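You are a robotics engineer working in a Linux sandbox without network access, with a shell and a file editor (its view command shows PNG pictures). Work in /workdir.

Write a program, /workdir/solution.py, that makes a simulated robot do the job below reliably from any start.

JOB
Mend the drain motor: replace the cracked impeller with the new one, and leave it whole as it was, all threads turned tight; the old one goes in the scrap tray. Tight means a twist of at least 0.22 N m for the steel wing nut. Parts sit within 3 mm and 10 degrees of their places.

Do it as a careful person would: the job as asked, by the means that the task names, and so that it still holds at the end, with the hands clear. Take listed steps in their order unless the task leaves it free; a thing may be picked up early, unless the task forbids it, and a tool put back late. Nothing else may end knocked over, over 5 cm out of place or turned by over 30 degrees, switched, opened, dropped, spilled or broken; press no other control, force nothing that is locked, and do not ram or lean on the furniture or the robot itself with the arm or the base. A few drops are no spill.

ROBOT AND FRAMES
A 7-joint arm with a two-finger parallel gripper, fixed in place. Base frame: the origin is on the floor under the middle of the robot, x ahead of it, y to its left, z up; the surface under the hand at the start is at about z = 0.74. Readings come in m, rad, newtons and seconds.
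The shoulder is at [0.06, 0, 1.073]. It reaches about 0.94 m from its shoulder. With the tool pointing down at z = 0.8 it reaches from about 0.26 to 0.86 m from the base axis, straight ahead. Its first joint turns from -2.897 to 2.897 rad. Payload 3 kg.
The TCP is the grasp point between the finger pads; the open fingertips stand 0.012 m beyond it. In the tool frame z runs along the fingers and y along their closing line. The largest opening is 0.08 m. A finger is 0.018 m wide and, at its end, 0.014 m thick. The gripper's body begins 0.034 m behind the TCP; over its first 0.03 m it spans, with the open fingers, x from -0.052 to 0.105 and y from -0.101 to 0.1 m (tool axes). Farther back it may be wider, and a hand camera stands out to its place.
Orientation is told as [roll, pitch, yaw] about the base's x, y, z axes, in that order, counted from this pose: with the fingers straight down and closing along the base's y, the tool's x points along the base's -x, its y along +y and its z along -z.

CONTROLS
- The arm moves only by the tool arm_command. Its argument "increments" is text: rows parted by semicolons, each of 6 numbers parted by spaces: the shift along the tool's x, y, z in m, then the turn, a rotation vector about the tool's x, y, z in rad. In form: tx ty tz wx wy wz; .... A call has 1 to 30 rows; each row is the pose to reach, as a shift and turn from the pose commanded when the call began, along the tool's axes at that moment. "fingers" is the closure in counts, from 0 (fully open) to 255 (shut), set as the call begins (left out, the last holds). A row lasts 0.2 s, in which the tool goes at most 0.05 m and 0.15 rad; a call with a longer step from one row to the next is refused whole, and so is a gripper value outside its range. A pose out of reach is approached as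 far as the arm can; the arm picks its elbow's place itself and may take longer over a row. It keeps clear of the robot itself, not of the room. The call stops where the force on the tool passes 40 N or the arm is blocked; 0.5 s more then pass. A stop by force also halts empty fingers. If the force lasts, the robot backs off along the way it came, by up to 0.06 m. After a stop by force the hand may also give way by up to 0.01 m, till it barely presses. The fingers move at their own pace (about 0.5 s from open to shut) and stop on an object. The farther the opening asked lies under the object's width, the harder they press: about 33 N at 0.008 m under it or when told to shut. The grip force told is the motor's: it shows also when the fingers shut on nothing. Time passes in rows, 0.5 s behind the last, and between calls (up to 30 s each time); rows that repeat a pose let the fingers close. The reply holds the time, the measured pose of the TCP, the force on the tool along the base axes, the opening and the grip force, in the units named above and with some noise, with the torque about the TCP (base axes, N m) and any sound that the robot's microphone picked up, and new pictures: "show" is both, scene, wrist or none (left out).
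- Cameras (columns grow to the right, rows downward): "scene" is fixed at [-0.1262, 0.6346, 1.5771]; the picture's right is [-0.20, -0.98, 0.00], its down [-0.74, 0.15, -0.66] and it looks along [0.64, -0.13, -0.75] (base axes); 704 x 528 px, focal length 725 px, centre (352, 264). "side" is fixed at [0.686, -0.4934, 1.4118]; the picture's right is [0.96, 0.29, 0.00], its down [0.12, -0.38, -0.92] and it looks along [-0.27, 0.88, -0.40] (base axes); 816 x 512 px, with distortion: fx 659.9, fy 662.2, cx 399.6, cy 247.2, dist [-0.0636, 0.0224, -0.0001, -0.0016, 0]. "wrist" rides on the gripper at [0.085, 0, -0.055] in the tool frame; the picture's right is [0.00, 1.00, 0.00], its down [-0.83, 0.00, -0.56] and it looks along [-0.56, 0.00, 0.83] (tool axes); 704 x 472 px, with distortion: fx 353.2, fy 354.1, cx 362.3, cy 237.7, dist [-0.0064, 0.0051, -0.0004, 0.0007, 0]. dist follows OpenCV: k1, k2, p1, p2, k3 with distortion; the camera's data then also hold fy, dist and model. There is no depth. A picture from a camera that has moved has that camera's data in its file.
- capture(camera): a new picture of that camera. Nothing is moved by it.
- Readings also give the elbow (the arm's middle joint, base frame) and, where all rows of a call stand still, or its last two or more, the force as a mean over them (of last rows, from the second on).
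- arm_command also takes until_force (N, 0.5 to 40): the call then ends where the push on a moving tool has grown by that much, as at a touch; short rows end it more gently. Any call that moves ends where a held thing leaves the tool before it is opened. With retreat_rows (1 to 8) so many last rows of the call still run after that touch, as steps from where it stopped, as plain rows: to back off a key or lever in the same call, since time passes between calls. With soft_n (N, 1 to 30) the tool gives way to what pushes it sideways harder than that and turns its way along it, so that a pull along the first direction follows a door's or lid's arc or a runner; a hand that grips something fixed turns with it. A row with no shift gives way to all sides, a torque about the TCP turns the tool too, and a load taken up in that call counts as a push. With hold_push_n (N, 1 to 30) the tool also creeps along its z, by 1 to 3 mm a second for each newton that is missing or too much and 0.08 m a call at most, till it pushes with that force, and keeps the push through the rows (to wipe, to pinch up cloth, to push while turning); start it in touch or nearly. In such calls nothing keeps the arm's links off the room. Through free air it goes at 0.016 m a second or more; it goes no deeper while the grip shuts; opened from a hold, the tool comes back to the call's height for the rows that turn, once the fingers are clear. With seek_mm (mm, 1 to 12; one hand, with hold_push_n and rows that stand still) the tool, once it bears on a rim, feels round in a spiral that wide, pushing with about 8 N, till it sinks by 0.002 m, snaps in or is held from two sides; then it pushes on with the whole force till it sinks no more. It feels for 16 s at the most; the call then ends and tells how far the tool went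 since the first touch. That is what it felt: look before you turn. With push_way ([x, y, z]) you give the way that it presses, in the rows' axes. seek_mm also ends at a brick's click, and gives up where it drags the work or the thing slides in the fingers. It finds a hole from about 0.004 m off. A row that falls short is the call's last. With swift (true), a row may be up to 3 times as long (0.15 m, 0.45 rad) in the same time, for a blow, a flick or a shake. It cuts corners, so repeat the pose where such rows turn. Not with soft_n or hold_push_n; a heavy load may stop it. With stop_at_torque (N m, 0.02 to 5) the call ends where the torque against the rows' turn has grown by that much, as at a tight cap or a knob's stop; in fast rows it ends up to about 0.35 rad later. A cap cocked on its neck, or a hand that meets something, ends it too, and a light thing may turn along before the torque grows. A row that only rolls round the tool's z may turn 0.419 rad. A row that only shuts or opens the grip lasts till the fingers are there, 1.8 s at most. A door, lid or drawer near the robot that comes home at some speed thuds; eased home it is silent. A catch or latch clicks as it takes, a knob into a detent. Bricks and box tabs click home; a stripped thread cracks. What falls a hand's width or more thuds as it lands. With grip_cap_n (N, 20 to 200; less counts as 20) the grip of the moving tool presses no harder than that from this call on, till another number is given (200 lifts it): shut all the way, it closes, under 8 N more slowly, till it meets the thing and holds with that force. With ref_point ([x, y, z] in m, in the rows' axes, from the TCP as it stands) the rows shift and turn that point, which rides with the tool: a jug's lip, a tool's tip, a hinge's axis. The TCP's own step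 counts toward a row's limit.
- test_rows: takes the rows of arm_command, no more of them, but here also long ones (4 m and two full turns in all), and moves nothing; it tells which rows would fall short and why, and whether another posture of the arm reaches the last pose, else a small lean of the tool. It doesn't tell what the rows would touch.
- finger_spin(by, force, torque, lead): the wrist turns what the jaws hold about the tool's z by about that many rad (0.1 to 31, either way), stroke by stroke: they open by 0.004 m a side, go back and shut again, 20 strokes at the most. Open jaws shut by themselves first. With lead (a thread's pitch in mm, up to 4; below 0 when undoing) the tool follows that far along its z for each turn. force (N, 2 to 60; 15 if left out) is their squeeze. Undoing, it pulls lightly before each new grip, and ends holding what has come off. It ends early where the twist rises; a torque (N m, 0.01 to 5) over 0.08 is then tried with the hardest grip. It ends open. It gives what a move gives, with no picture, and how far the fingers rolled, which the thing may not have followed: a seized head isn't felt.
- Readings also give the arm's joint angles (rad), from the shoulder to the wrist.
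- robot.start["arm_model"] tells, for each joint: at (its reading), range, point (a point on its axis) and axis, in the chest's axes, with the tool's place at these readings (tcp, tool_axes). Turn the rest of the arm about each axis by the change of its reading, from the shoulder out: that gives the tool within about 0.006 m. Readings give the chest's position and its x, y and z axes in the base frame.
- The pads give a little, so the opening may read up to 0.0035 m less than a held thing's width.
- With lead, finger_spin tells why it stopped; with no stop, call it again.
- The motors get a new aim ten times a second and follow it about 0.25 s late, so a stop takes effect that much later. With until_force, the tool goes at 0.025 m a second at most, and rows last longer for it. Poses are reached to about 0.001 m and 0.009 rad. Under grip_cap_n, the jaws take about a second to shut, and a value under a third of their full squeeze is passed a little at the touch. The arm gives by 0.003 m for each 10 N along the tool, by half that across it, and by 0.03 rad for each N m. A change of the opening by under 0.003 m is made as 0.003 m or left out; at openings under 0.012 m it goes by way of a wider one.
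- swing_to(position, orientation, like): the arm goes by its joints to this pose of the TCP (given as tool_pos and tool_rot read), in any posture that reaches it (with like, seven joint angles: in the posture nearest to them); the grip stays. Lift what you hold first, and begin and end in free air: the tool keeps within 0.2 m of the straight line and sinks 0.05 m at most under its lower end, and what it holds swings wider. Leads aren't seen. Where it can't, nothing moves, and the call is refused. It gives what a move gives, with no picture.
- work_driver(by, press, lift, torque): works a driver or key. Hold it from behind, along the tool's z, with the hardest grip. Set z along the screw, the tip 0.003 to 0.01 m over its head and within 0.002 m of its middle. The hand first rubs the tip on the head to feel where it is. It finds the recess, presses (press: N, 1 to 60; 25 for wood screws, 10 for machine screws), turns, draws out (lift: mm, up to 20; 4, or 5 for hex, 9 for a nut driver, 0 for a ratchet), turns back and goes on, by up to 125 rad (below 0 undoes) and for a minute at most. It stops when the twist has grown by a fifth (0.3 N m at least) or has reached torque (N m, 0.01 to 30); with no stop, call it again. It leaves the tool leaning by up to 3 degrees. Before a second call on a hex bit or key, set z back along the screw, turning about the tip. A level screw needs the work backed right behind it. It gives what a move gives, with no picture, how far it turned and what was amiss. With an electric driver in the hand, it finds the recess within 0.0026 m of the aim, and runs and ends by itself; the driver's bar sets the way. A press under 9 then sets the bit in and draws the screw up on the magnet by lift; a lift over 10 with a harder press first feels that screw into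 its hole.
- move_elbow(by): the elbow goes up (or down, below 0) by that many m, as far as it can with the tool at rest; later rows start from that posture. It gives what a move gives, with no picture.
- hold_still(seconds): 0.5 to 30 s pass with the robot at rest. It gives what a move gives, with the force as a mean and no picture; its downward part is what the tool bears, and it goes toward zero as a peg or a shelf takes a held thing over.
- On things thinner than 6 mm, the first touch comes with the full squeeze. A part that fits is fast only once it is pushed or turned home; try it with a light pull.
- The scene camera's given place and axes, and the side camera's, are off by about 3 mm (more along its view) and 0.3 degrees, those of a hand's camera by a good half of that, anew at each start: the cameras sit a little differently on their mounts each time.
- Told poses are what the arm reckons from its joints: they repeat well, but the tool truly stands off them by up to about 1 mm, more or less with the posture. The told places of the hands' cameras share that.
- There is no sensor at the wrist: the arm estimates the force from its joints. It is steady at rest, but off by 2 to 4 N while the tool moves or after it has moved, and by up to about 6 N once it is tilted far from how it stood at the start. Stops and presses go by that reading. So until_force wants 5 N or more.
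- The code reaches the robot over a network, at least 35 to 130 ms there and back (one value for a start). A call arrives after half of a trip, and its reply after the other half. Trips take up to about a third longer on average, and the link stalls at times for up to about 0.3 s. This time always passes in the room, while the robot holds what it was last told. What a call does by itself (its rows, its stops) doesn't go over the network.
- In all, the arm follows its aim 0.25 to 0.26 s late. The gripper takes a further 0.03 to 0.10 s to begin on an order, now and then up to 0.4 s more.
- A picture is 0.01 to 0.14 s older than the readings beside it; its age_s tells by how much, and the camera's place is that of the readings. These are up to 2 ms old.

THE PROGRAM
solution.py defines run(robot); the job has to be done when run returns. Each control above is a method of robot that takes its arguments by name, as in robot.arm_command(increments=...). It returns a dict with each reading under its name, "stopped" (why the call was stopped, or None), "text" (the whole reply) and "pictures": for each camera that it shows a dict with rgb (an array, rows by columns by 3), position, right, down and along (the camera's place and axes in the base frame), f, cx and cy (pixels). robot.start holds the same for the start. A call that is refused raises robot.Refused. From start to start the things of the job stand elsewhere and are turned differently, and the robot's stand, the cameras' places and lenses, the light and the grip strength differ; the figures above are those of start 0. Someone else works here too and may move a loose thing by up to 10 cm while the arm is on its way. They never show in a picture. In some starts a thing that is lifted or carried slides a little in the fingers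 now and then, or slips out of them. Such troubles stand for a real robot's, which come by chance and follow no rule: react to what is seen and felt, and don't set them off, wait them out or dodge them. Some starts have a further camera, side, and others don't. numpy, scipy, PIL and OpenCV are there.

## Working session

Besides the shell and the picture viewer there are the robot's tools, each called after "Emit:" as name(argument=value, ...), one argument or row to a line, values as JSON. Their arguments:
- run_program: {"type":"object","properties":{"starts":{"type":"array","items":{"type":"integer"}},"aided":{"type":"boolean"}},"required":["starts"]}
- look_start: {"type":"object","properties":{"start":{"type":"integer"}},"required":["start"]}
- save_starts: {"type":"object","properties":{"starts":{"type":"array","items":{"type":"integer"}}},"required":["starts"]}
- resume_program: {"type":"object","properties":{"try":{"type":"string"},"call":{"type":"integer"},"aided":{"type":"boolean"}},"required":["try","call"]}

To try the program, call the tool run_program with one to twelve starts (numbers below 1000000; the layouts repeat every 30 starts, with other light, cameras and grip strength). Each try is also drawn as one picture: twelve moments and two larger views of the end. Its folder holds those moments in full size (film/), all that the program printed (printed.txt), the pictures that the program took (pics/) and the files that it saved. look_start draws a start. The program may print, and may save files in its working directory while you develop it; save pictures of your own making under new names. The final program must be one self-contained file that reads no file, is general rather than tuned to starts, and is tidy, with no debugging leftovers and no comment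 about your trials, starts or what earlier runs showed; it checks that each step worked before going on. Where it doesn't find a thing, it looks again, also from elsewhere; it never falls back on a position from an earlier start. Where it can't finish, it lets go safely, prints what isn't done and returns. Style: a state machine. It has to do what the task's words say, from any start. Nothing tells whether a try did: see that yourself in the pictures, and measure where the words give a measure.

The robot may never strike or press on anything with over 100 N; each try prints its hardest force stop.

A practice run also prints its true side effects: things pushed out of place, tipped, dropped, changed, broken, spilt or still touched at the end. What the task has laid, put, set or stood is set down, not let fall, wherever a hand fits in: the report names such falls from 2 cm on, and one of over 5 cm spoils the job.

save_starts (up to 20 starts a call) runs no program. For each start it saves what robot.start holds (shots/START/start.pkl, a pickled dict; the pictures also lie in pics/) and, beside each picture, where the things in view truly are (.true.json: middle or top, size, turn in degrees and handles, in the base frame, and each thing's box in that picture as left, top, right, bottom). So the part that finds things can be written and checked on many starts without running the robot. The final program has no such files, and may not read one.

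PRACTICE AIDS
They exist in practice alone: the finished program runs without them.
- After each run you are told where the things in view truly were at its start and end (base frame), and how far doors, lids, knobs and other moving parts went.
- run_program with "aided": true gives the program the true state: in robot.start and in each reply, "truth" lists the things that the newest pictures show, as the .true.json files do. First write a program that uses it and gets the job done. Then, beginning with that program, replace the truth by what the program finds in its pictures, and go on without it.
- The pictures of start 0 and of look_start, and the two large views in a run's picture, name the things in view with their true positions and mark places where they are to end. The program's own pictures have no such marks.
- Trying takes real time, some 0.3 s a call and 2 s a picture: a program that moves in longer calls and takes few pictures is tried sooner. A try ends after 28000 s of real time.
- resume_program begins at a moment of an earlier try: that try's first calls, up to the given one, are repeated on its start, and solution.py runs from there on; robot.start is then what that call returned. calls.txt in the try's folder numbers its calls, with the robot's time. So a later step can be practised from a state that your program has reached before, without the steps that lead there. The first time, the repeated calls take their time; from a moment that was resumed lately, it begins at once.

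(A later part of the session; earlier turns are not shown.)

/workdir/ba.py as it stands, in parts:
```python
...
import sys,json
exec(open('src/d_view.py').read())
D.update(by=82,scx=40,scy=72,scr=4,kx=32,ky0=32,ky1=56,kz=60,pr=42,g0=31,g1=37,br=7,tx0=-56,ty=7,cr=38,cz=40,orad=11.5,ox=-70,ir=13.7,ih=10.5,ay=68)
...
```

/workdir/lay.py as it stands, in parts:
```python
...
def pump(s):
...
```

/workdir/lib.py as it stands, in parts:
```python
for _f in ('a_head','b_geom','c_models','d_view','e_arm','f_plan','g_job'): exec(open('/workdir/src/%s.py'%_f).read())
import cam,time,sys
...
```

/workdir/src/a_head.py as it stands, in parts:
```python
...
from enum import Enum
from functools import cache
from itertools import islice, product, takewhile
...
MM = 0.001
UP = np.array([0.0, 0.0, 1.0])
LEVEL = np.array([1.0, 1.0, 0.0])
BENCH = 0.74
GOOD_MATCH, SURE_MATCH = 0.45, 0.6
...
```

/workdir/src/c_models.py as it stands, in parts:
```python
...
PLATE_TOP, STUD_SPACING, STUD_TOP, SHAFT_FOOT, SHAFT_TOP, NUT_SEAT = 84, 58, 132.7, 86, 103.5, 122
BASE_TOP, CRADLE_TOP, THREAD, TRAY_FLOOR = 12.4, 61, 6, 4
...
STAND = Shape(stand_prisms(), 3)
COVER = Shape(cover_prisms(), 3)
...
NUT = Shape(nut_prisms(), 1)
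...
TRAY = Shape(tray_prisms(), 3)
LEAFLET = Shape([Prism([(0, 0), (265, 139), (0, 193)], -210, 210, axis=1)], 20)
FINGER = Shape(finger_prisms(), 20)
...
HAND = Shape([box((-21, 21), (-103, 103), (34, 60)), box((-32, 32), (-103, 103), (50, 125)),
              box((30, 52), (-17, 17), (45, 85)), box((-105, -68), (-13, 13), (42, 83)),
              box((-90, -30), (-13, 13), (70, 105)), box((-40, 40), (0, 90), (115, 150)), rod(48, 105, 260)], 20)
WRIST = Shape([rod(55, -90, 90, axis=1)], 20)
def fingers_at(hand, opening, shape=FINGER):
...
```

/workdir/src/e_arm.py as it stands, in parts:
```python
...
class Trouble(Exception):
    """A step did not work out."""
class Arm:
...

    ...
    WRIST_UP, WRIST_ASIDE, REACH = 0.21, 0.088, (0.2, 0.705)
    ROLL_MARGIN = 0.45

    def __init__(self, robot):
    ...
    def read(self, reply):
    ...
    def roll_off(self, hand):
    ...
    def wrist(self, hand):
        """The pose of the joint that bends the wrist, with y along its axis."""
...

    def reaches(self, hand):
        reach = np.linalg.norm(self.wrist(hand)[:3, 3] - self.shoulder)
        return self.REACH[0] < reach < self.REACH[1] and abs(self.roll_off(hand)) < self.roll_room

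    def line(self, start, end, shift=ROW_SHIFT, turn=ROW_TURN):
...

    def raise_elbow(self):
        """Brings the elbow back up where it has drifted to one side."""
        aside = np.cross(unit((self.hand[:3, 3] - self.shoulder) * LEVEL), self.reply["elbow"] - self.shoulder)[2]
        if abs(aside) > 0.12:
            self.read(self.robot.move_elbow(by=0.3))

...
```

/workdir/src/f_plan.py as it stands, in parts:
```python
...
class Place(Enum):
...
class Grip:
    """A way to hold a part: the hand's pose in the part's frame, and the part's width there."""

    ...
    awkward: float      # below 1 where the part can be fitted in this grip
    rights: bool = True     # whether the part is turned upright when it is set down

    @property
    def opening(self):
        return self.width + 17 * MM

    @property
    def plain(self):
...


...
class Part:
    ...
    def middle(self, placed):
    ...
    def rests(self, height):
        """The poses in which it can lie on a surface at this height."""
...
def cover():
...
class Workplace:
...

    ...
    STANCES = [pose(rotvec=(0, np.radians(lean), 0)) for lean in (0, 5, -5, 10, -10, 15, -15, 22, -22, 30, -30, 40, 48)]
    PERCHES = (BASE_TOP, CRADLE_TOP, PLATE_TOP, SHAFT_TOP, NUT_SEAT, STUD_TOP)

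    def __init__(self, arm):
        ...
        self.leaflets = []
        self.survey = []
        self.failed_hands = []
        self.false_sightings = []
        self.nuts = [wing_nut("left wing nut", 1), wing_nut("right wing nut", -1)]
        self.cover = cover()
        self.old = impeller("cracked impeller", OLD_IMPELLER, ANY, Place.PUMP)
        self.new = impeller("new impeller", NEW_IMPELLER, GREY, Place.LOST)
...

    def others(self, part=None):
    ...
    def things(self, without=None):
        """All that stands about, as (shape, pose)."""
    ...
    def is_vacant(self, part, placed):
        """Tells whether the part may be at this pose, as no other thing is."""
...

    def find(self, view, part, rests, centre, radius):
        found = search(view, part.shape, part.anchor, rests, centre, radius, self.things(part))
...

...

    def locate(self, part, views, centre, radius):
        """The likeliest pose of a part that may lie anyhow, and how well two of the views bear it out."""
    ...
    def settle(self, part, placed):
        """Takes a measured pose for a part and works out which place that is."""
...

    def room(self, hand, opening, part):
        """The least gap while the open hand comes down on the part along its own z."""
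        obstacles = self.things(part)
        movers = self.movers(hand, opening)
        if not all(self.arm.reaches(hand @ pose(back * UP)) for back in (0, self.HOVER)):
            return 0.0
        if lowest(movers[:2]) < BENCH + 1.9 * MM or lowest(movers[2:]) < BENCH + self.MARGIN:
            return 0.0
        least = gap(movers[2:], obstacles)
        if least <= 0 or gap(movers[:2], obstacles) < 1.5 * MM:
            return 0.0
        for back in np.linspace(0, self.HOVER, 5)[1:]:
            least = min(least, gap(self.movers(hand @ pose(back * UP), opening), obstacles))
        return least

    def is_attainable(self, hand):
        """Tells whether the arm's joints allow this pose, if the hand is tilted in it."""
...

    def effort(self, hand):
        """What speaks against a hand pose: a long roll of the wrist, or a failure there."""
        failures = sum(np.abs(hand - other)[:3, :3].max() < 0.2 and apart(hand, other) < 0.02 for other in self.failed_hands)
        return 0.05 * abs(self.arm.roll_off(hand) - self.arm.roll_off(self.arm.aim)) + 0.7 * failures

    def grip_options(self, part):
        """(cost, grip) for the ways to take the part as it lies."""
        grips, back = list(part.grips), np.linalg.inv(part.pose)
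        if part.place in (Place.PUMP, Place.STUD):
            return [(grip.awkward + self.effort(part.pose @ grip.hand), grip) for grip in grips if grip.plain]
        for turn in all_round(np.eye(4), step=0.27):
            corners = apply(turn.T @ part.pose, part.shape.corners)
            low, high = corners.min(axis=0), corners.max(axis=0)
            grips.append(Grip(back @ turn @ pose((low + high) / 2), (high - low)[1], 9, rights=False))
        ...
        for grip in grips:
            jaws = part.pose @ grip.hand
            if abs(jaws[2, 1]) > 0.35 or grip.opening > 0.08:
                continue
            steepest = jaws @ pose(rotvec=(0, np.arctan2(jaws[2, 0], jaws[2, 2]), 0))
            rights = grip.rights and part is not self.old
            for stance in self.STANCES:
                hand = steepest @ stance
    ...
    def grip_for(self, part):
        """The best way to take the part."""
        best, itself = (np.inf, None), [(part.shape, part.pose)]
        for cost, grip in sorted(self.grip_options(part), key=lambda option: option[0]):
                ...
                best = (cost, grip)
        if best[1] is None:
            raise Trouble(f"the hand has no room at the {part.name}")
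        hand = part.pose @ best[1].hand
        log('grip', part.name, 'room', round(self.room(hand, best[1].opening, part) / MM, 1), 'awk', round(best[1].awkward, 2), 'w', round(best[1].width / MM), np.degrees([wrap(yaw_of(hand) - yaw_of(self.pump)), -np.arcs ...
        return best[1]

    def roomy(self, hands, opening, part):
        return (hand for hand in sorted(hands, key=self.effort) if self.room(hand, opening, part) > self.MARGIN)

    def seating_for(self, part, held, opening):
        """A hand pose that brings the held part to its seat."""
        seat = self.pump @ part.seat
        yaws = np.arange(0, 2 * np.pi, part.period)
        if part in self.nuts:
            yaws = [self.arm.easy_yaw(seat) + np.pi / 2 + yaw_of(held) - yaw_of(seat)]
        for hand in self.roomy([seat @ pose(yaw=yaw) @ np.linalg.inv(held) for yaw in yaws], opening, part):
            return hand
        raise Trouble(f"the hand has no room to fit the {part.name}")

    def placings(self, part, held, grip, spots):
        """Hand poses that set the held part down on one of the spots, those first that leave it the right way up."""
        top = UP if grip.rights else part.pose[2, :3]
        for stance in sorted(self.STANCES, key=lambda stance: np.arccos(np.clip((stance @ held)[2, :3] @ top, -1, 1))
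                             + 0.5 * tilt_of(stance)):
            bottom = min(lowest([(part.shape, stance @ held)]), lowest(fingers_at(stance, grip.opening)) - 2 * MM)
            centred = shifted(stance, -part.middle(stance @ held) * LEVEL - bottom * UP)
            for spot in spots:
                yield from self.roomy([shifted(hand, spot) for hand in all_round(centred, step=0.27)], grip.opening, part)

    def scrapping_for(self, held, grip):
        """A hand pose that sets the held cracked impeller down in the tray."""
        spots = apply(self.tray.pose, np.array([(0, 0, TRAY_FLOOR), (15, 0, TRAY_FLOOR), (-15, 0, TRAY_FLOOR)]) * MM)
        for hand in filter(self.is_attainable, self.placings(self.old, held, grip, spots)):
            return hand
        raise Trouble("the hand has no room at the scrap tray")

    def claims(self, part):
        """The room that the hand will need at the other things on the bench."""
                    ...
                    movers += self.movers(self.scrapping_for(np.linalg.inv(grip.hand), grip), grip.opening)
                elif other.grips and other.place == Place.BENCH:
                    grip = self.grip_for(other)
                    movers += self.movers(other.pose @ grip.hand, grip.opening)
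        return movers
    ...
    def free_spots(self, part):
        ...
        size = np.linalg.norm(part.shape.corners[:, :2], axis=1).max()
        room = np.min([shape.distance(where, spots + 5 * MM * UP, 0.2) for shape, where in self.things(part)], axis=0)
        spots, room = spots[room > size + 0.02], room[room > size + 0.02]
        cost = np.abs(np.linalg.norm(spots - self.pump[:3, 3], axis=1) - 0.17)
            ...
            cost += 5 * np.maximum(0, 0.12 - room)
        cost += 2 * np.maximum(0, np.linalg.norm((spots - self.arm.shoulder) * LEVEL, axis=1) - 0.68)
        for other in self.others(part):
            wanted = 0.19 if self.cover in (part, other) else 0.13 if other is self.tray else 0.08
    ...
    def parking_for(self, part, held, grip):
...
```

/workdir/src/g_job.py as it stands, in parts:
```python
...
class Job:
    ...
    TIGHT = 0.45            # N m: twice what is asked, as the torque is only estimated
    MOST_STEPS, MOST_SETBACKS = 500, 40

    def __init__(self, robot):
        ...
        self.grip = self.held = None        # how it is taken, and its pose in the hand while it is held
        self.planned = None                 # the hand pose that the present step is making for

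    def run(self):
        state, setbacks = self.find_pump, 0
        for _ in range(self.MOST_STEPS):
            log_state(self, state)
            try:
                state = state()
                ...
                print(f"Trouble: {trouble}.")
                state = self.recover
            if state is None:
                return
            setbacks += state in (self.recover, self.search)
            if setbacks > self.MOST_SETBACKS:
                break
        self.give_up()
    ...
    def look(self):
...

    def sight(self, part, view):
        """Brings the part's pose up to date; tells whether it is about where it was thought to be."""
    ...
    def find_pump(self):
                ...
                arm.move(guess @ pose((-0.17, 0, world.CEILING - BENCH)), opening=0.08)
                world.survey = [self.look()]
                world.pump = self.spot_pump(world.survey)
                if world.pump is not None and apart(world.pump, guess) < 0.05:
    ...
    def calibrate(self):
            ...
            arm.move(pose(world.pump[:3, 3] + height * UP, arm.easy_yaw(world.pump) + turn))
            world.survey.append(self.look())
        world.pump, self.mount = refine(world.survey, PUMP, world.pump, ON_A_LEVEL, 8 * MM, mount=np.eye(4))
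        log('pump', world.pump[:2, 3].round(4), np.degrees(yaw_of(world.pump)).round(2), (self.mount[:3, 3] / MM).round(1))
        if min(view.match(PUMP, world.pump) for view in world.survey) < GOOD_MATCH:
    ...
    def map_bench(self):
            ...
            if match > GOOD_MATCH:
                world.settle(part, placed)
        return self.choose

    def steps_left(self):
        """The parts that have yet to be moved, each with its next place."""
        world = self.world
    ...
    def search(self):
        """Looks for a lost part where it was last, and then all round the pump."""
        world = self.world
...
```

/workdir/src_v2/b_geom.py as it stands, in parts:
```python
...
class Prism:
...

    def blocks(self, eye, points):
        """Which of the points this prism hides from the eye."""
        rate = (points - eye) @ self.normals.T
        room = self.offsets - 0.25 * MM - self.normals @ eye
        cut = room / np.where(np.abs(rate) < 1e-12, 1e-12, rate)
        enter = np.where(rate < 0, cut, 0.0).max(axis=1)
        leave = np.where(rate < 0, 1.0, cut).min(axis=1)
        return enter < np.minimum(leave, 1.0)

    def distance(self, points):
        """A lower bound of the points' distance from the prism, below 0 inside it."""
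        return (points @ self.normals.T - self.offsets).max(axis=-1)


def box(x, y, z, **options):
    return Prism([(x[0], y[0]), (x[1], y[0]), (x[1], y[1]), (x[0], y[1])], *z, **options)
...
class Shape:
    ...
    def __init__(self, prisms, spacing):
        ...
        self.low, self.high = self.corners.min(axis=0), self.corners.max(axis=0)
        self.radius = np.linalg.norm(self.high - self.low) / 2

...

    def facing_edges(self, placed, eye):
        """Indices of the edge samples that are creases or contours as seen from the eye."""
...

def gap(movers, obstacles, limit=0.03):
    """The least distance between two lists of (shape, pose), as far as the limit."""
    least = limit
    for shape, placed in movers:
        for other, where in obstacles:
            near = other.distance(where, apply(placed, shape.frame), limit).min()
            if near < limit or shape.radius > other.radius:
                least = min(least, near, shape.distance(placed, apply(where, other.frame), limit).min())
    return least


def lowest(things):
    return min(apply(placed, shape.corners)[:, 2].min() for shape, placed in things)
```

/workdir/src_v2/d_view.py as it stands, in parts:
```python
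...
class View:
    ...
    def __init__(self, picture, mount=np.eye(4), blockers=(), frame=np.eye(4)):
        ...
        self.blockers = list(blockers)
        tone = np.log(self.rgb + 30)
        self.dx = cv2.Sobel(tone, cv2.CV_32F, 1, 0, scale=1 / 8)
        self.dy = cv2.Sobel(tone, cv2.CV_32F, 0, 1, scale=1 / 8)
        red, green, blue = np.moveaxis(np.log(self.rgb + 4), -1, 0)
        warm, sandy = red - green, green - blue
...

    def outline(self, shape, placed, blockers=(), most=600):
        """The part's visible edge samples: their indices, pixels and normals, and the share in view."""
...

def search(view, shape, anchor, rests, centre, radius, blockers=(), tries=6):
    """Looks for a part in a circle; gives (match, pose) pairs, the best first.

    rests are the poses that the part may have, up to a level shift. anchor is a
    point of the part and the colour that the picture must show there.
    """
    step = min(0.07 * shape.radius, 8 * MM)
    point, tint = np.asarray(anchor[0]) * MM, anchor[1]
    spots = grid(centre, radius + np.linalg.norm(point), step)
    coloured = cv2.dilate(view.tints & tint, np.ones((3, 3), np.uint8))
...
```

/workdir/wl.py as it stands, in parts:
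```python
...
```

```bash
cd /workdir; cp -r src src_v3; python3 - <<'E'
import re
def sub(f,a,b):
    s=open(f).read(); assert s.count(a)==1,(f,a,s.count(a)); open(f,'w').write(s.replace(a,b))
f='src/d_view.py'
sub(f,'''        tone = np.log(self.rgb + 30)
        self.dx = cv2.Sobel(tone, cv2.CV_32F, 1, 0, scale=1 / 8)
        self.dy = cv2.Sobel(tone, cv2.CV_32F, 0, 1, scale=1 / 8)
''','''        self.tone = np.log(self.rgb + 30)
        self.dx = cv2.Sobel(self.tone, cv2.CV_32F, 1, 0, scale=1 / 8)
        self.dy = cv2.Sobel(self.tone, cv2.CV_32F, 0, 1, scale=1 / 8)
''')
sub(f,'''    def outline(self, shape''','''    def changes(self, earlier, centre):
        """How much each pixel differs from a view taken earlier from the same place, shading aside."""
        points = centre + 0.1 * np.array([(1, 0, 0), (0, 1, 0), (-1, 0, 0), (0, -1, 0)])
        warp = cv2.getPerspectiveTransform(*(np.float32(view.project(points)) for view in (earlier, self)))
        change = self.tone - cv2.warpPerspective(earlier.tone, warp, self.tone.shape[1::-1], borderMode=cv2.BORDER_REPLICATE)
        change -= cv2.GaussianBlur(change, (0, 0), 12)
        return cv2.GaussianBlur(np.abs(change).max(axis=2), (0, 0), 3)

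    def outline(self, shape''')
sub(f,'''def search(view, shape, anchor, rests, centre, radius, blockers=(), tries=6):
    """Looks for a part in a circle; gives (match, pose) pairs, the best first.

    rests are the poses that the part may have, up to a level shift. anchor is a
    point of the part and the colour that the picture must show there.
    """''','''def search(view, shape, anchor, rests, centre, radius, blockers=(), floors=np.asarray, tries=6):
    """Looks for a part in a circle; gives (match, pose) pairs, the best first.

    rests are the poses that the part may have, up to a shift. The shifts are level,
    unless floors raises them. anchor is a point of the part and the colour that the
    picture must show there.
    """''')
sub(f,"spots = grid(centre, radius + np.linalg.norm(point), step)","spots = floors(grid(centre, radius + np.linalg.norm(point), step))")
f='src/e_arm.py'
sub(f,'''    ROLL_MARGIN = 0.45
''','''    UPPER_ARM, FOREARM, FOREARM_KINK = 0.327, 0.393, 0.21
    ROLL_MARGIN = 0.45
''')
sub(f,'''    def reaches(self, hand):
        reach = np.linalg.norm(self.wrist(hand)[:3, 3] - self.shoulder)
        return self.REACH[0] < reach < self.REACH[1] and abs(self.roll_off(hand)) < self.roll_room
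''','''    def bend(self, hand):
        """The angle by which the hand bends down from the forearm, with the elbow up. The wrist flips where it is 0."""
        way = self.wrist(hand)[:3, 3] - self.shoulder
        reach = np.linalg.norm(way)
        corner = np.arccos(np.clip((reach ** 2 + self.FOREARM ** 2 - self.UPPER_ARM ** 2) / (2 * reach * self.FOREARM), -1, 1))
        forearm = np.arcsin(way[2] / reach) - corner - self.FOREARM_KINK
        return forearm - np.arctan2(-hand[2, 2], -hand[:3, 2] @ unit(way * LEVEL))

    def reaches(self, hand):
        reach = np.linalg.norm(self.wrist(hand)[:3, 3] - self.shoulder)
        return self.REACH[0] < reach < self.REACH[1] and abs(self.roll_off(hand)) < self.roll_room and self.bend(hand) > 0.08
''')
E
cat > t22.py <<'E'
from wl import *
import pickle
log=lambda *a:None
s=int(sys.argv[1]); which=sys.argv[2]; N=int(sys.argv[3])
d,j,w=world_for('016_start%d'%s,s); j.map_bench()
import lib; lib.log=log
rng=np.random.default_rng(s)
p={'nut':w.nuts[0],'old':w.old,'new':w.new}[which]
if which!='nut':
    for o in (*w.nuts,w.cover)+((w.old,) if which=='new' else ()):
        g=w.grip_for(o); held=np.linalg.inv(g.hand); o.place=Place.HAND
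        if o is w.old: k=w.scrapping_for(held,g); o.place=Place.TRAY
        else: k=w.parking_for(o,held,g); o.place=Place.BENCH
        o.pose=w.stood(o,k@held,BENCH)
out=[]; t0=time.time()
while len(out)<N:
    b,l=rng.uniform(-0.12,0.12),rng.uniform(-0.14,0.14)
    H=[0,BASE_TOP,CRADLE_TOP,PLATE_TOP,NUT_SEAT][rng.integers(5)]
    P=apply(w.pump,(b,l,H*MM))
    if H and min(sh.distance(wh,(P-2*MM*UP)[None])[0] for sh,wh in w.things(p))>0: continue
    R=p.rests(BENCH+H*MM); up=[r for r in R if tilt_of(r)<0.1]; ly=[r for r in R if tilt_of(r)>0.1]
    r=up[rng.integers(len(up))] if rng.random()<0.3 else ly[rng.integers(len(ly))]
    T=shifted(r,(P-p.middle(r))*LEVEL)
    if gap([(p.shape,shifted(T,1*MM*UP))],w.things(p))<0.3*MM: continue
    w.settle(p,T); t=time.time()
    try: g=w.grip_for(p); res=g.awkward
    except Trouble: res=None
    out.append((b,l,H,np.degrees(tilt_of(T)),res,time.time()-t,T))
pickle.dump(out,open('cov_%s_%d.pkl'%(which,s),'wb'))
for H in (0,BASE_TOP,CRADLE_TOP,PLATE_TOP,NUT_SEAT):
    o=[x for x in out if x[2]==H]; print(H,len(o),'none',sum(x[4] is None for x in o),'C',sum(x[4] is not None and x[4]>=9 for x in o))
print([(round(x[0]*1e3),round(x[1]*1e3),x[2],round(x[3])) for x in out if x[4] is None]); print('t',time.time()-t0,max(x[5] for x in out))
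E
(timeout 550 python3 t22.py 9 nut 100 | tail -7 &  timeout 550 python3 t22.py 8 nut 100 | tail -7; wait)
```

```text
0 85 none 25 C 30
12.4 7 none 3 C 3
61 2 none 2 C 0
84 0 none 0 C 0
122 6 none 0 C 6
[(-66, -34, 0, 120), (64, 48, 0, 120), (56, 95, 0, 90), (-73, 18, 0, 0), (72, 64, 0, 90), (8, 108, 0, 120), (-63, 56, 0, 90), (94, -11, 0, 0), (110, 9, 0, 90), (0, -105, 0, 120), (-28, -46, 61, 120), (-63, -63, 0, 0), (80, -28, 0, 0), (77, -26, 0, 120), (53, 101, 0, 0), (85, 16, 0, 120), (46, 80, 12.4, 120), (88, 48, 0, 0), (78, -27, 0, 90), (113, 57, 0, 0), (85, -14, 0, 120), (102, 22, 0, 0), (-8, 72, 12.4, 90), (-75, 28, 0, 0), (106, 19, 0, 0), (77, -2, 0, 0), (111, -72, 0, 90), (-20, -51, 61, 90), (-3, -73, 12.4, 90), (72, 46, 0, 0)]
t 128.68991875648499 4.654037714004517
0 82 none 21 C 35
12.4 6 none 3 C 3
61 2 none 1 C 1
84 0 none 0 C 0
122 10 none 0 C 6
[(75, -22, 0, 90), (-76, -29, 0, 120), (-82, -18, 0, 0), (-56, 52, 0, 0), (-70, 47, 0, 0), (11, 104, 0, 120), (74, -20, 0, 0), (82, -13, 0, 0), (2, 102, 0, 90), (10, -106, 0, 120), (-84, -65, 0, 0), (-99, -6, 0, 90), (44, 111, 0, 120), (46, 36, 12.4, 0), (-79, -39, 0, 120), (33, 37, 61, 90), (90, -85, 0, 90), (-77, 10, 0, 120), (-77, -3, 0, 90), (-46, -30, 12.4, 0), (-89, -20, 0, 90), (73, -22, 0, 120), (-6, -78, 12.4, 120), (97, -95, 0, 90), (-96, -32, 0, 90)]
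t 144.6303210258484 4.346935987472534
```

```bash
cd /workdir; cat > t23.py <<'E'
import glob,re,lay,numpy as np
for d in sorted(glob.glob('runs/01[3-9]_start*')):
    s=int(d.split('start')[1]); C,y=lay.pump(s%30); b=np.array([np.cos(y),np.sin(y)]); l=np.array([-b[1],b[0]])
    try: L=open(d+'/log.txt').read().split('\n')
    except OSError: continue
    inj=None; last=None; st=''; ev=''
    for x in L:
        if re.match(r' *\d+\.\d s ',x) and x.split()[2] not in('choose','search','recover'): st=x.split()[2]
        if 'INJECT' in x: inj=x.split('[')[1].strip(' ]')
        m=re.search(r"found (\w+) .*?([A-Z]{4,}) .*'truth', \[(.*?)\], (\d+)",x)
        if m and m[1] in('left','right'):
            p=np.array(eval(m[3])); q=((p[:2]-C)@b*1e3,(p[:2]-C)@l*1e3,(p[2]-0.74)*1e3)
            if last is None or np.abs(np.subtract(q,last)).max()>3: print(d[5:],st,m[1],m[2],np.round(q),m[4],'INJ '+inj if inj else '')
            last=q; inj=None
E
python3 t23.py
```

```text
017_start14 lift left BENCH [-170.    1.   10.] 0 
017_start15 approach left STUD [  0.  58. 132.] 0 
017_start22 park right ASTRAY [ -58. -100.    7.] 90 
017_start22 confirm right ASTRAY [-153.  -61.    7.] 90 
017_start24 approach left STUD [ -0.  58. 132.] 0 
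017_start24 lift left BENCH [  1. 170.  10.] 0 
017_start28 park left ASTRAY [-115.   95.    7.] 90 
017_start28 confirm left ASTRAY [  3. 157.   7.] 90 
017_start28 confirm left ASTRAY [-165.  134.    7.] 90 
019_start3 park right ASTRAY [-65. -88.   7.] 90 INJ -0.019 -0.062  0.141
019_start8 park left ASTRAY [-122.  -16.    6.] 117 
019_start8 confirm left ASTRAY [-194.   49.    7.] 90 
019_start9 fit left BENCH [-65.  37.  10.] 0 INJ -0.065  0.036  0.148
```

```bash
cd /workdir; cat > t24.py <<'E'
from wl import *
import pickle,lib
s=int(sys.argv[1]); coveroff=int(sys.argv[2])
d,j,w=world_for('016_start%d'%s,s); lib.log=lambda *a:None; j.map_bench()
rng=np.random.default_rng(0); p=w.nuts[0]
if coveroff: w.cover.place=w.nuts[1].place=Place.HAND
for b,l,H,tl,res,t,T in pickle.load(open('cov_nut_%d.pkl'%s,'rb')):
    if res is not None: continue
    w.settle(p,T); mid=p.middle(p.pose); pts=apply(p.pose,p.shape.frame); ob=w.things(p); found=[]
    t=time.time()
    try: old=round(w.grip_for(p).awkward,1) if coveroff else None
    except Trouble: old=None
    for n in range(12000):
        yaw,pitch,roll,sx,rise=rng.uniform(-np.pi,np.pi),rng.uniform(-0.6,0.9),rng.uniform(-0.4,0.4)*(n%2),rng.uniform(-0.022,0.022),rng.uniform(0,0.01)*(n%3>0)
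        h=pose(mid,yaw)@pose(rotvec=(0,pitch,0))@pose(rotvec=(roll,0,0)); h=shifted(h,sx*unit(h[:3,0]*LEVEL))
        h=shifted(h,(BENCH+H*MM+2*MM+rise-lowest(fingers_at(h,0.04)))*UP)
        if lowest([(HAND,h)])<BENCH+3*MM or not w.arm.reaches(h): continue
        q=apply(np.linalg.inv(h),pts); slab=(np.abs(q[:,0])<0.010)&(q[:,2]>-0.013); pad=(np.abs(q[:,0])<0.008)&(q[:,2]>-0.011)
        if pad.mean()<0.15: continue
        h=h@pose((0,(q[slab,1].max()+q[slab,1].min())/2,0)); op=np.ptp(q[slab,1])+8*MM
        if gap([(HAND,h)],ob,0.004)<2*MM or gap(fingers_at(h,op),ob,0.003)<1*MM or gap([(WRIST,w.arm.wrist(h))],ob,0.004)<3*MM: continue
        found.append((round(pad.mean(),2),round(np.degrees(pitch)),round(np.degrees(roll)),round(sx*1e3)))
        if len(found)>=12: break
    print((round(b*1e3),round(l*1e3),H,round(tl)),old,n,len(found),max(found,default=''),max([f for f in found if f[2]==0],default=''))
E
(timeout 570 python3 t24.py 9 0 |tail -n +5 > o1 &  timeout 570 python3 t24.py 9 1 |tail -n +5> o2; wait); cat o1; echo; cat o2
```

```text
(72, 64, 0, 90) None 11999 7 (np.float64(0.4), -7, 0, 0) (np.float64(0.4), -7, 0, 0)
(8, 108, 0, 120) None 2159 12 (np.float64(0.32), 38, 7, -4) (np.float64(0.28), -18, 0, -6)
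(-63, 56, 0, 90) None 11999 0  
(94, -11, 0, 0) None 11999 3 (np.float64(0.22), -5, 0, -6) (np.float64(0.22), -5, 0, -6)
(110, 9, 0, 90) None 11999 6 (np.float64(0.48), 5, 0, -2) (np.float64(0.48), 5, 0, -2)
(0, -105, 0, 120) None 1053 12 (np.float64(0.56), -27, 0, -6) (np.float64(0.56), -27, 0, -6)
(-28, -46, 61, 120) None 11999 0  
(-63, -63, 0, 0) None 11999 6 (np.float64(0.28), -6, 0, -11) (np.float64(0.28), -6, 0, -11)
(80, -28, 0, 0) None 8702 12 (np.float64(0.28), -13, 5, -3) (np.float64(0.27), -13, 0, -4)
(77, -26, 0, 120) None 10130 12 (np.float64(0.33), -21, 0, -8) (np.float64(0.33), -21, 0, -8)
(53, 101, 0, 0) None 2942 12 (np.float64(0.57), 9, 0, 0) (np.float64(0.57), 9, 0, 0)
(85, 16, 0, 120) None 11999 0  
(46, 80, 12.4, 120) None 5694 12 (np.float64(0.47), 47, 0, 7) (np.float64(0.47), 47, 0, 7)
(88, 48, 0, 0) None 11999 7 (np.float64(0.29), -3, 0, 6) (np.float64(0.29), -3, 0, 6)
(78, -27, 0, 90) None 11999 10 (np.float64(0.5), -15, 0, -7) (np.float64(0.5), -15, 0, -7)
(113, 57, 0, 0) None 11999 8 (np.float64(0.38), -5, 0, -2) (np.float64(0.38), -5, 0, -2)
(85, -14, 0, 120) None 11999 3 (np.float64(0.44), -18, 0, -2) (np.float64(0.44), -18, 0, -2)
(102, 22, 0, 0) None 11999 3 (np.float64(0.31), 2, 0, 8) (np.float64(0.31), 2, 0, 8)
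(-8, 72, 12.4, 90) None 11999 0  
(-75, 28, 0, 0) None 7137 12 (np.float64(0.27), 51, 0, 9) (np.float64(0.27), 51, 0, 9)
(106, 19, 0, 0) None 11999 2 (np.float64(0.39), 4, 2, 6) (np.float64(0.16), 3, 0, 0)
(77, -2, 0, 0) None 11999 0  
(111, -72, 0, 90) None 11999 10 (np.float64(0.39), 5, 0, 10) (np.float64(0.39), 5, 0, 10)
(-20, -51, 61, 90) None 11999 0  
(-3, -73, 12.4, 90) None 11999 2 (np.float64(0.19), -34, 0, -16) (np.float64(0.19), -34, 0, -16)
(72, 46, 0, 0) None 11999 1 (np.float64(0.16), -5, 11, -4) 

(72, 64, 0, 90) None 11422 12 (np.float64(0.36), -8, 0, 5) (np.float64(0.36), -8, 0, 5)
(8, 108, 0, 120) 10.1 1161 12 (np.float64(0.36), 11, 0, 7) (np.float64(0.36), 11, 0, 7)
(-63, 56, 0, 90) None 11999 3 (np.float64(0.3), -14, 0, -8) (np.float64(0.3), -14, 0, -8)
(94, -11, 0, 0) None 11999 2 (np.float64(0.24), -1, 0, -3) (np.float64(0.24), -1, 0, -3)
(110, 9, 0, 90) None 11999 8 (np.float64(0.44), 6, 0, -8) (np.float64(0.44), 6, 0, -8)
(0, -105, 0, 120) None 1131 12 (np.float64(0.56), -28, 0, -6) (np.float64(0.56), -28, 0, -6)
(-28, -46, 61, 120) None 11999 4 (np.float64(0.29), -13, 0, -13) (np.float64(0.29), -13, 0, -13)
(-63, -63, 0, 0) None 11999 10 (np.float64(0.41), -10, 0, -4) (np.float64(0.41), -10, 0, -4)
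(80, -28, 0, 0) None 4048 12 (np.float64(0.29), -22, -3, -2) (np.float64(0.23), -14, 0, -13)
(77, -26, 0, 120) None 11157 12 (np.float64(0.34), 26, 0, 6) (np.float64(0.34), 26, 0, 6)
(53, 101, 0, 0) None 3480 12 (np.float64(0.48), 13, 0, 2) (np.float64(0.48), 13, 0, 2)
(85, 16, 0, 120) None 11999 0  
(46, 80, 12.4, 120) 9.6 1838 12 (np.float64(0.53), 41, 0, 5) (np.float64(0.53), 41, 0, 5)
(88, 48, 0, 0) None 11999 4 (np.float64(0.28), 7, 0, -8) (np.float64(0.28), 7, 0, -8)
(78, -27, 0, 90) None 11232 12 (np.float64(0.46), -18, 0, -7) (np.float64(0.46), -18, 0, -7)
(113, 57, 0, 0) 1.5 5410 12 (np.float64(0.38), 17, 0, 2) (np.float64(0.38), 17, 0, 2)
(85, -14, 0, 120) None 11999 2 (np.float64(0.42), -11, 0, -3) (np.float64(0.42), -11, 0, -3)
(102, 22, 0, 0) None 11999 4 (np.float64(0.27), 4, 0, 9) (np.float64(0.27), 4, 0, 9)
(-8, 72, 12.4, 90) None 11999 0  
(-75, 28, 0, 0) 2.0 2870 12 (np.float64(0.3), -15, 0, -8) (np.float64(0.3), -15, 0, -8)
(106, 19, 0, 0) None 11999 9 (np.float64(0.29), 5, 0, 0) (np.float64(0.29), 5, 0, 0)
(77, -2, 0, 0) None 11999 0  
(111, -72, 0, 90) None 6133 12 (np.float64(0.41), 11, 0, 9) (np.float64(0.41), 11, 0, 9)
(-20, -51, 61, 90) None 11999 1 (np.float64(0.17), -22, 0, -15) (np.float64(0.17), -22, 0, -15)
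(-3, -73, 12.4, 90) None 9208 12 (np.float64(0.37), -32, 0, -9) (np.float64(0.37), -32, 0, -9)
(72, 46, 0, 0) None 11999 0  
```

```bash
cd /workdir; cat > ed.py <<'E'
def sub(f,a,b):
    f='/workdir/src/'+f+'.py'; s=open(f).read(); assert s.count(a)==1,(f,a,s.count(a)); open(f,'w').write(s.replace(a,b))
def cut(f,a,z,b):
    f='/workdir/src/'+f+'.py'; s=open(f).read(); assert s.count(a)==1,(f,a,s.count(a)); i=s.index(a); k=s.index(z,i); open(f,'w').write(s[:i]+b+s[k:])
E
python3 - <<'E'
from ed import *
f='f_plan'
sub(f,'''    rights: bool = True     # whether the part is turned upright when it is set down

    @property
    def opening(self):
        return self.width + 17 * MM
''','''    rights: bool = True     # whether the part is turned upright when it is set down
    play: float = 17 * MM

    @property
    def opening(self):
        return self.width + self.play
''')
cut(f,'    def room(self, hand, opening, part):','    def is_attainable','''    def room(self, hand, opening, part):
        """The least gap while the open hand comes down on the part along its own z; 0 or less where it can't."""
        if not all(self.arm.reaches(hand @ pose(back * UP)) for back in (0, self.HOVER)):
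            return -0.05
        obstacles, movers = self.things(part), self.movers(hand, opening)
        least = min(gap(movers[2:], obstacles), lowest(movers[2:]) - BENCH - 2 * MM)
        fingers = min(gap(movers[:2], obstacles), lowest(movers[:2]) - BENCH) - 1.5 * MM
        if min(least, fingers) <= 0:
            return min(least, fingers)
        for back in np.linspace(0, self.HOVER, 5)[1:]:
            least = min(least, gap(self.movers(hand @ pose(back * UP), opening), obstacles))
        return least

''')
cut(f,'    def effort(self, hand):','    def grip_options','''    def effort(self, hand):
        """What speaks against a hand pose: a long roll of the wrist, a wrist near flipping, or a failure there."""
        arm = self.arm
        failures = sum(np.abs(hand - other)[:3, :3].max() < 0.2 and apart(hand, other) < 0.02 for other in self.failed_hands)
        return 0.05 * abs(arm.roll_off(hand) - arm.roll_off(arm.aim)) + 2 * max(0, 0.25 - arm.bend(hand)) + 0.7 * failures

''')
cut(f,'        grips, back = list(part.grips), np.linalg.inv(part.pose)','            jaws = part','''        if part.place in (Place.PUMP, Place.STUD):
            return [(grip.awkward + self.effort(part.pose @ grip.hand), grip) for grip in part.grips if grip.plain]
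        options, back, rights = [], np.linalg.inv(part.pose), part is not self.old
        for grip in part.grips:
''')
sub(f,"if abs(jaws[2, 1]) > 0.35 or grip.opening > 0.08:","if abs(jaws[2, 1]) > 0.35:")
sub(f,"            rights = grip.rights and part is not self.old\n","")
sub(f,'''        """The best way to take the part."""
        best, itself = (np.inf, None), [(part.shape, part.pose)]''','''        """The best of the part's own grips that there is room for, or None."""
        best, itself = (9, None), [(part.shape, part.pose)]''')
cut(f,'''        if best[1] is None:
            raise Trouble(f"the hand has no room at the {part.name}")''','    def roomy','''        return best[1]

    def pinch(self, part, yaw, lean, shift, rise):
        """A grip on whatever of the part comes between the pads at this pose of the hand, and its cost."""
        itself = [(part.shape, part.pose)]
        hand = pose(part.middle(part.pose), yaw) @ pose((shift, 0, 0), rotvec=(0, lean, 0))
        hand = shifted(hand, (lowest(itself) + rise - lowest(fingers_at(hand, 0))) * UP)
        x, y, z = apply(np.linalg.inv(hand) @ part.pose, part.shape.frame).T
        between = y[(np.abs(x) < 10 * MM) & (z > -13 * MM)]
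        if np.count_nonzero((np.abs(x) < 7 * MM) & (np.abs(z) < 10 * MM)) < 10 or np.ptp(between) > 0.07:
            return np.inf, None
        hand = hand @ pose((0, (between.max() + between.min()) / 2, 0))
        grip = Grip(np.linalg.inv(part.pose) @ hand, np.ptp(between), 9, rights=False, play=9 * MM)
        room = min(self.room(hand, grip.opening, part), gap([(HAND, hand)], itself))
        lever = np.linalg.norm(apply(np.linalg.inv(hand), part.middle(part.pose))[::2])
        cost = 30 * lever + 200 * max(0, 6 * MM - room) + self.effort(hand)
        return (cost, grip) if room > 2 * MM else (cost + 3, None)

    def pinch_for(self, part):
        """Feels out in thought a way to move a part that none of its own grips gets at, by refining random ones."""
        size = part.shape.radius
        low, high = np.array([-np.pi, -0.6, -size, 0]), np.array([np.pi, 0.9, size, size])
        trials, best = [*self.pinches, *self.random.uniform(low, high, (1200, 4))], []
        for spread in (0.04, 0.03, 0.02, 0.015, 0.01, 0.007, 0):
            best = sorted(best + [(*self.pinch(part, *trial), trial) for trial in trials], key=itemgetter(0))[:25]
            self.pinches = [trial for _, _, trial in best]
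            trials = self.random.normal(np.repeat(self.pinches, 8, axis=0), spread * (high - low))
        for _, grip, _ in best:
            if grip is not None and self.is_attainable(part.pose @ grip.hand):
                return grip
        raise Trouble(f"the hand has no room at the {part.name}")

''')
sub(f,'''                elif other.grips and other.place == Place.BENCH:
                    grip = self.grip_for(other)
                    movers''','''                elif other.place == Place.BENCH and (grip := self.grip_for(other)):
                    movers''')
sub(f,'''        self.false_sightings = []
''','''        self.false_sightings = []
        self.pinches = []
        self.random = np.random.default_rng(0)
''')
sub(f,'''        cost += 2 * np.maximum(0, np.linalg.norm((spots - self.arm.shoulder) * LEVEL, axis=1) - 0.68)
''','''        cost += 2 * np.maximum(0, np.abs(np.linalg.norm((spots - self.arm.shoulder) * LEVEL, axis=1) - 0.55) - 0.13)
''')
E
python3 - <<'E'
s=open('/workdir/t22.py').read()
s=s.replace("try: g=w.grip_for(p); res=g.awkward","w.pinches=[]\n    try: g=w.grip_for(p) or w.pinch_for(p); res=g.awkward")
open('/workdir/t22.py','w').write(s)
E
(timeout 570 python3 t22.py 9 nut 50 | tail -7 &  timeout 570 python3 t22.py 8 nut 50 | tail -7; wait)
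```

```text
(no output)
```

```bash
cd /workdir; cat > t25.py <<'E'
from wl import *
import pickle,lib,cProfile,pstats
d,j,w=world_for('016_start9',9); lib.log=lambda *a:None; j.map_bench()
p=w.nuts[0]; C=pickle.load(open('cov_nut_9.pkl','rb'))
T=[c for c in C if c[4] is None][0][-1]; w.settle(p,T)
print([(len(s.frame),len(s.solids)) for s in (HAND,WRIST,FINGER,STAND,COVER,NUT,LEAFLET,TRAY)])
cProfile.run('g=w.pinch_for(p)','prof'); pstats.Stats('prof').sort_stats('cumtime').print_stats(12)
E
timeout 300 python3 t25.py | cut -c1-150
```

```text
[(2542, 7), (1664, 1), (116, 2), (1210, 11), (1618, 8), (90, 3), (697, 1), (684, 5)]Traceback (most recent call last):
  File "/workdir/t25.py", line 7, in <module>
    cProfile.run('g=w.pinch_for(p)','prof'); pstats.Stats('prof').sort_stats('cumtime').print_stats(12)
    ~~~~~~~~~~~~^^^^^^^^^^^^^^^^^^^^^^^^^^^
    return _pyprofile._Utils(Profile).run(statement, filename, sort)
           ~~~~~~~~~~~~~~~~~~~~~~~~~~~~~~^^^^^^^^^^^^^^^^^^^^^^^^^^^
    prof.run(statement)
    ~~~~~~~~^^^^^^^^^^^
    return self.runctx(cmd, dict, dict)
           ~~~~~~~~~~~^^^^^^^^^^^^^^^^^
    exec(cmd, globals, locals)
    ~~~~^^^^^^^^^^^^^^^^^^^^^^
  File "<string>", line 1, in <module>
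  File "<string>", line 290, in pinch_for
lib.Trouble: the hand has no room at the left wing nut
```

```bash
cd /workdir; python3 - <<'E'
from ed import *
f='b_geom'
cut(f,'    def blocks(self, eye, points):','def box(','''    def blocks(self, eye, points):
        """Which of the points, given as columns, this prism hides from the eye."""
        rate = self.normals @ (points - eye[:, None])
        room = self.offsets - 0.25 * MM - self.normals @ eye
        cut = room[:, None] / np.where(np.abs(rate) < 1e-12, 1e-12, rate)
        enter = np.where(rate < 0, cut, 0.0).max(axis=0)
        leave = np.where(rate < 0, 1.0, cut).min(axis=0)
        return enter < np.minimum(leave, 1.0)

    def distance(self, points):
        """A lower bound of the distance of points, given as columns, from the prism; below 0 inside it."""
        return (self.normals @ points - self.offsets[:, None]).max(axis=0)


''')
cut(f,'        self.radius = np','    def facing_edges','''        self.centre, self.radius = (self.low + self.high) / 2, np.linalg.norm(self.high - self.low) / 2

    @staticmethod
    def local(placed, points):
        """The points in the part's frame, as columns."""
        return placed[:3, :3].T @ points.T - (placed[:3, 3] @ placed[:3, :3])[:, None]

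    def hides(self, placed, eye, points):
        """Which of the points the part hides from the eye."""
        eye, points = self.local(placed, eye[None])[:, 0], self.local(placed, points)
        rays, towards = points - eye[:, None], self.centre - eye
        hidden = towards @ towards - (towards @ rays) ** 2 / np.sum(rays ** 2, axis=0) < self.radius ** 2
        if hidden.any():
            hidden[hidden] = np.any([solid.blocks(eye, points[:, hidden]) for solid in self.solids], axis=0)
        return hidden

    def distance(self, placed, points, limit=0.05):
        """Each point's distance from the part, as far as the limit."""
        points = self.local(placed, points)
        near = np.all((points > self.low[:, None] - limit) & (points < self.high[:, None] + limit), axis=0)
        result = np.full(len(near), limit)
        if near.any():
            points = points[:, near]
            result[near] = np.minimum(limit, np.min([solid.distance(points) for solid in self.solids], axis=0))
        return result

''')
cut(f,'def gap(','def lowest','''def gap(movers, obstacles, limit=0.03):
    """The least distance between two lists of (shape, pose), as far as the limit."""
    for (shape, placed), (other, where) in product(movers, obstacles):
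        reach = max(limit, 0)
        if np.linalg.norm(apply(placed, shape.centre) - apply(where, other.centre)) < shape.radius + other.radius + reach:
            between = np.linalg.inv(placed) @ where
            limit = min(limit, shape.distance(np.linalg.inv(between), other.frame, reach).min(),
                        other.distance(between, shape.frame, reach).min())
    return limit


''')
f='f_plan'
sub(f,'''    def room(self, hand, opening, part):
        """The least gap while the open hand comes down on the part along its own z; 0 or less where it can't."""''','''    def room(self, hand, opening, part, enough=0.02):
        """The least gap while the open hand comes down on the part along its own z; 0 or less where it can't."""''')
sub(f,'''        least = min(gap(movers[2:], obstacles), lowest(movers[2:]) - BENCH - 2 * MM)
        fingers = min(gap(movers[:2], obstacles), lowest(movers[:2]) - BENCH) - 1.5 * MM
''','''        least = gap(movers[2:], obstacles, min(enough, lowest(movers[2:]) - BENCH - 2 * MM))
        fingers = gap(movers[:2], obstacles, min(2 * MM, lowest(movers[:2]) - BENCH)) - 1.5 * MM
''')
sub(f,"least = min(least, gap(self.movers(hand @ pose(back * UP), opening), obstacles))","least = gap(self.movers(hand @ pose(back * UP), opening), obstacles, least)")
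sub(f,"room = min(self.room(hand, grip.opening, part), gap([(HAND, hand)], itself))","room = gap([(HAND, hand)], itself, self.room(hand, grip.opening, part, 6 * MM))")
sub(f,"200 * max(0, 6 * MM - room)","200 * (6 * MM - room)")
E
timeout 300 python3 t25.py | cut -c1-150
```

```text
[(2542, 7), (1664, 1), (116, 2), (1210, 11), (1618, 8), (90, 3), (697, 1), (684, 5)]
Sun Dec 27 06:06:55 2026    prof

         2992726 function calls in 4.016 seconds

   Ordered by: cumulative time
   List reduced from 110 to 12 due to restriction <12>

   ncalls  tottime  percall  cumtime  percall filename:lineno(function)
        1    0.000    0.000    4.016    4.016 {built-in method builtins.exec}
        1    0.000    0.000    4.016    4.016 <string>:1(<module>)
        1    0.011    0.011    4.016    4.016 <string>:278(pinch_for)
     2400    0.075    0.000    4.004    0.002 <string>:262(pinch)
     1350    0.010    0.000    3.253    0.002 <string>:201(room)
     3678    0.173    0.000    2.897    0.001 <string>:181(gap)
    31368    0.510    0.000    1.948    0.000 <string>:163(distance)
    80567    0.543    0.000    0.795    0.000 <string>:113(distance)
   208890    0.414    0.000    0.414    0.000 {method 'reduce' of 'numpy.ufunc' objects}
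    40228    0.303    0.000    0.394    0.000 <string>:5(pose)
     1350    0.002    0.000    0.334    0.000 {built-in method builtins.all}
```

```bash
cd /workdir; cp cov_nut_9.pkl cov9_old.pkl; export OMP_NUM_THREADS=1 OPENBLAS_NUM_THREADS=1; sed -i 's/while len(out)<N:/while len(out)<N and time.time()-t0<480:/' t22.py; (timeout 570 python3 t22.py 9 nut 100 | tail -7 &  timeout 570 python3 t22.py 8 nut 100 | tail -7; wait)
```

```text
0 85 none 2 C 53
12.4 7 none 1 C 5
61 2 none 2 C 0
84 0 none 0 C 0
122 6 none 0 C 6
[(-73, 18, 0, 0), (-28, -46, 61, 120), (-8, 72, 12.4, 90), (77, -2, 0, 0), (-20, -51, 61, 90)]
t 336.6856276988983 6.481162071228027
0 82 none 6 C 51
12.4 6 none 1 C 5
61 2 none 0 C 2
84 0 none 0 C 0
122 10 none 0 C 6
[(-76, -29, 0, 120), (-82, -18, 0, 0), (-56, 52, 0, 0), (-77, 10, 0, 120), (-77, -3, 0, 90), (-46, -30, 12.4, 0), (-89, -20, 0, 90)]
t 347.92778849601746 6.8250181674957275
```

```bash
cd /workdir; python3 - <<'E'
from ed import *
f='f_plan'
sub(f,'''    PERCHES = (BASE_TOP, CRADLE_TOP, PLATE_TOP, SHAFT_TOP, NUT_SEAT, STUD_TOP)
''','''    PERCHES = np.array([BASE_TOP, CRADLE_TOP, PLATE_TOP, SHAFT_TOP, NUT_SEAT, STUD_TOP]) * MM
    UNCHANGED = 0.03
''')
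sub(f,'''        self.survey = []
''','''        self.survey = []        # the first views of the bench
        self.surveyed = []      # the things that they show
        self.changes = []       # the same views taken again, each with how it differs
''')
cut(f,'    def find(self, view','    def locate','''    def room_at(self, part, points, limit=0.05):
        return np.min([shape.distance(where, points, limit) for shape, where in self.things(part)], axis=0)

    def change_at(self, part, spots):
        """How much has changed at these spots over the bench, by the view that shows least; nan where none tells."""
        points, things = spots + (BENCH + 6 * MM) * UP, self.things(part) + self.surveyed
        return np.fmin.reduce([np.full(len(spots), np.nan)] + [
            np.where(view.shows(points, things + earlier.blockers), change[view.cells(view.project(points))], np.nan)
            for earlier, (view, change) in zip(self.survey, self.changes)])

    def floors(self, part, heights, spots):
        """The spots at each of the heights where a thing would bear the part, unless nothing has changed there."""
        raised = []
        for height in heights:
            below, above = (self.room_at(part, spots + (BENCH + height + step * MM) * UP) for step in (-2, 6))
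            if height == 0:
                raised.append(spots[above > 0])
            elif part is self.cover:
                raised.append(spots[np.linalg.norm(spots - self.pump[:3, 3] * LEVEL, axis=1) < 0.07] + height * UP)
            else:
                raised.append(spots[(below < 1 * MM) & (above > 5 * MM)] + height * UP)
        spots = np.concatenate(raised)
        return spots[~(self.change_at(part, spots) < self.UNCHANGED)]

    def changed_spots(self, part):
        """The places where the bench has changed the most."""
        spots = self.floors(part, [0, BASE_TOP * MM], grid(self.pump[:3, 3], 0.5, 4 * MM))
        change = np.nan_to_num(self.change_at(part, spots))
        while len(spots) and change.max() > 1.5 * self.UNCHANGED:
            spot = spots[change.argmax()]
            log('spot', apply(np.linalg.inv(self.pump), spot)[:2].round(3), change.max().round(3))
            yield spot
            change[np.linalg.norm(spots - spot, axis=1) < 0.07] = 0

    def find(self, view, part, rests, centre, radius, **options):
        found = search(view, part.shape, part.anchor, rests, centre, radius, self.things(part), **options)
        return [pair for pair in found if self.is_vacant(part, pair[1])]

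    def guesses(self, part, views, centre, radius):
        """Lists of the poses that a lost part may have, the quickest to check first."""
        if part.pose is not None:
            yield [part.pose] if part.seat is None else [part.pose, self.pump @ part.seat]
        for heights, tries in (([0], 6), (self.PERCHES, 12))[:2 if part.grips else 1]:
            options = dict(floors=partial(self.floors, part, heights), tries=tries)
            found = [self.find(view, part, part.rests(BENCH), centre, radius, **options) for view in views]
            yield [placed for fits in found for _, placed in fits[:tries // 2]]

''')
sub(f,'''        room = np.min([shape.distance(where, spots + 5 * MM * UP, 0.2) for shape, where in self.things(part)], axis=0)
''','''        room = self.room_at(part, spots + 5 * MM * UP, 0.2)
''')
sub('a_head','from functools import cache','from functools import cache, partial')
f='g_job'
sub(f,"MOST_STEPS, MOST_SETBACKS = 500, 40","MOST_STEPS, MOST_SETBACKS = 500, 45")
sub(f,'''making for

    def run(self):
        state, setbacks = self.find_pump, 0
''','''making for
        self.survey_hands = []              # the hand poses from which the bench was first seen
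        self.setbacks = 0

    def run(self):
        state = self.find_pump
''')
sub(f,'''                state = self.recover
            if state is None:
                return
            setbacks += state in (self.recover, self.search)
            if setbacks > self.MOST_SETBACKS:
''','''                state = self.recover
                self.setbacks += 1
            if state is None:
                return
            if self.setbacks > self.MOST_SETBACKS:
''')
sub(f,'''    def sight(self, part, view):''','''    def look_for_changes(self):
        """Takes the first views of the bench again."""
        world, changes = self.world, []
        for hand, earlier in zip(self.survey_hands, world.survey):
            self.travel(hand, 0.08 if self.held is None else None)
            view = self.look()
            changes.append((view, view.changes(earlier, world.pump[:3, 3])))
        return changes

    def likely_places(self, part):
        """Circles to search: where the bench has changed, where the part was last, and then all round the pump."""
        world = self.world
        if part.near is not None:
            world.changes = self.look_for_changes()
            spots = sorted(islice(world.changed_spots(part), 3), key=lambda spot: np.linalg.norm((spot - part.near) * LEVEL))
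            yield from ((spot, 0.1) for spot in (part.near, *spots, world.pump[:3, 3]))
        world.changes = []
        around = [(0, -0.2, 0), (-0.15, 0, 0), (0, 0.2, 0), (0.08, 0, 0), (-0.05, -0.38, 0)]
        yield from ((spot, 0.18) for spot in apply(world.pump, around))

    def sight(self, part, view):''')
sub(f,'''                world.survey = [self.look()]
''','''                world.survey, self.survey_hands = [self.look()], [arm.hand]
''')
sub(f,'''            world.survey.append(self.look())
''','''            world.survey.append(self.look())
            self.survey_hands.append(arm.hand)
''')
sub(f,'''                world.settle(part, placed)
        return self.choose

    def steps_left''','''                world.settle(part, placed)
        world.surveyed = [(part.shape, part.pose) for part in world.others()]
        return self.choose

    def steps_left''')
cut(f,'''        """Looks for a lost part where it was last, and then all round the pump."""''','''            log('search\'''','''        """Looks for a lost part from three sides, in one place after another."""
        world = self.world
        part = next(part for part in world.parts if part.place == Place.LOST)
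        best = (GOOD_MATCH, None)
        for centre, radius in self.likely_places(part):
            self.setbacks += 1
            best = max(best, world.locate(part, self.look_round(centre), centre, radius), key=itemgetter(0))
''')
sub(f,"self.grip = world.grip_for(part)\n","self.grip = world.grip_for(part) or world.pinch_for(part)\n            log('grip', part.name, 'room', round(world.room(part.pose @ self.grip.hand, self.grip.opening, part) / MM, 1), 'awk', round(self.grip.awkward, 2), 'w', round(self.grip.width / MM), np.degrees(tilt_of(part.pose @ self.grip.hand)).round())\n")
sub(f,'''        way = self.world.route(target''','''        self.arm.raise_elbow(0.05)
        way = self.world.route(target''')
f='e_arm'
sub(f,"def raise_elbow(self):","def raise_elbow(self, leeway=0.12):")
sub(f,"if abs(aside) > 0.12:","if abs(aside) > leeway:")
E
sed -n '/def search(self)/,/return self.choose/p' src/g_job.py
```

```text
    def search(self):
        """Looks for a lost part from three sides, in one place after another."""
        world = self.world
        part = next(part for part in world.parts if part.place == Place.LOST)
        best = (GOOD_MATCH, None)
        for centre, radius in self.likely_places(part):
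            self.setbacks += 1
            best = max(best, world.locate(part, self.look_round(centre), centre, radius), key=itemgetter(0))
            log('search', part.name, round(float(best[0]), 2))
            if best[0] > SURE_MATCH:
                break
        if best[1] is None:
            raise Trouble(f"the {part.name} is nowhere to be seen")
        world.settle(part, best[1])
        log('found', part.name, part.place.name, part.middle(part.pose).round(4), np.degrees(tilt_of(part.pose)).round(), truth_of(self, part))
        return self.choose
```

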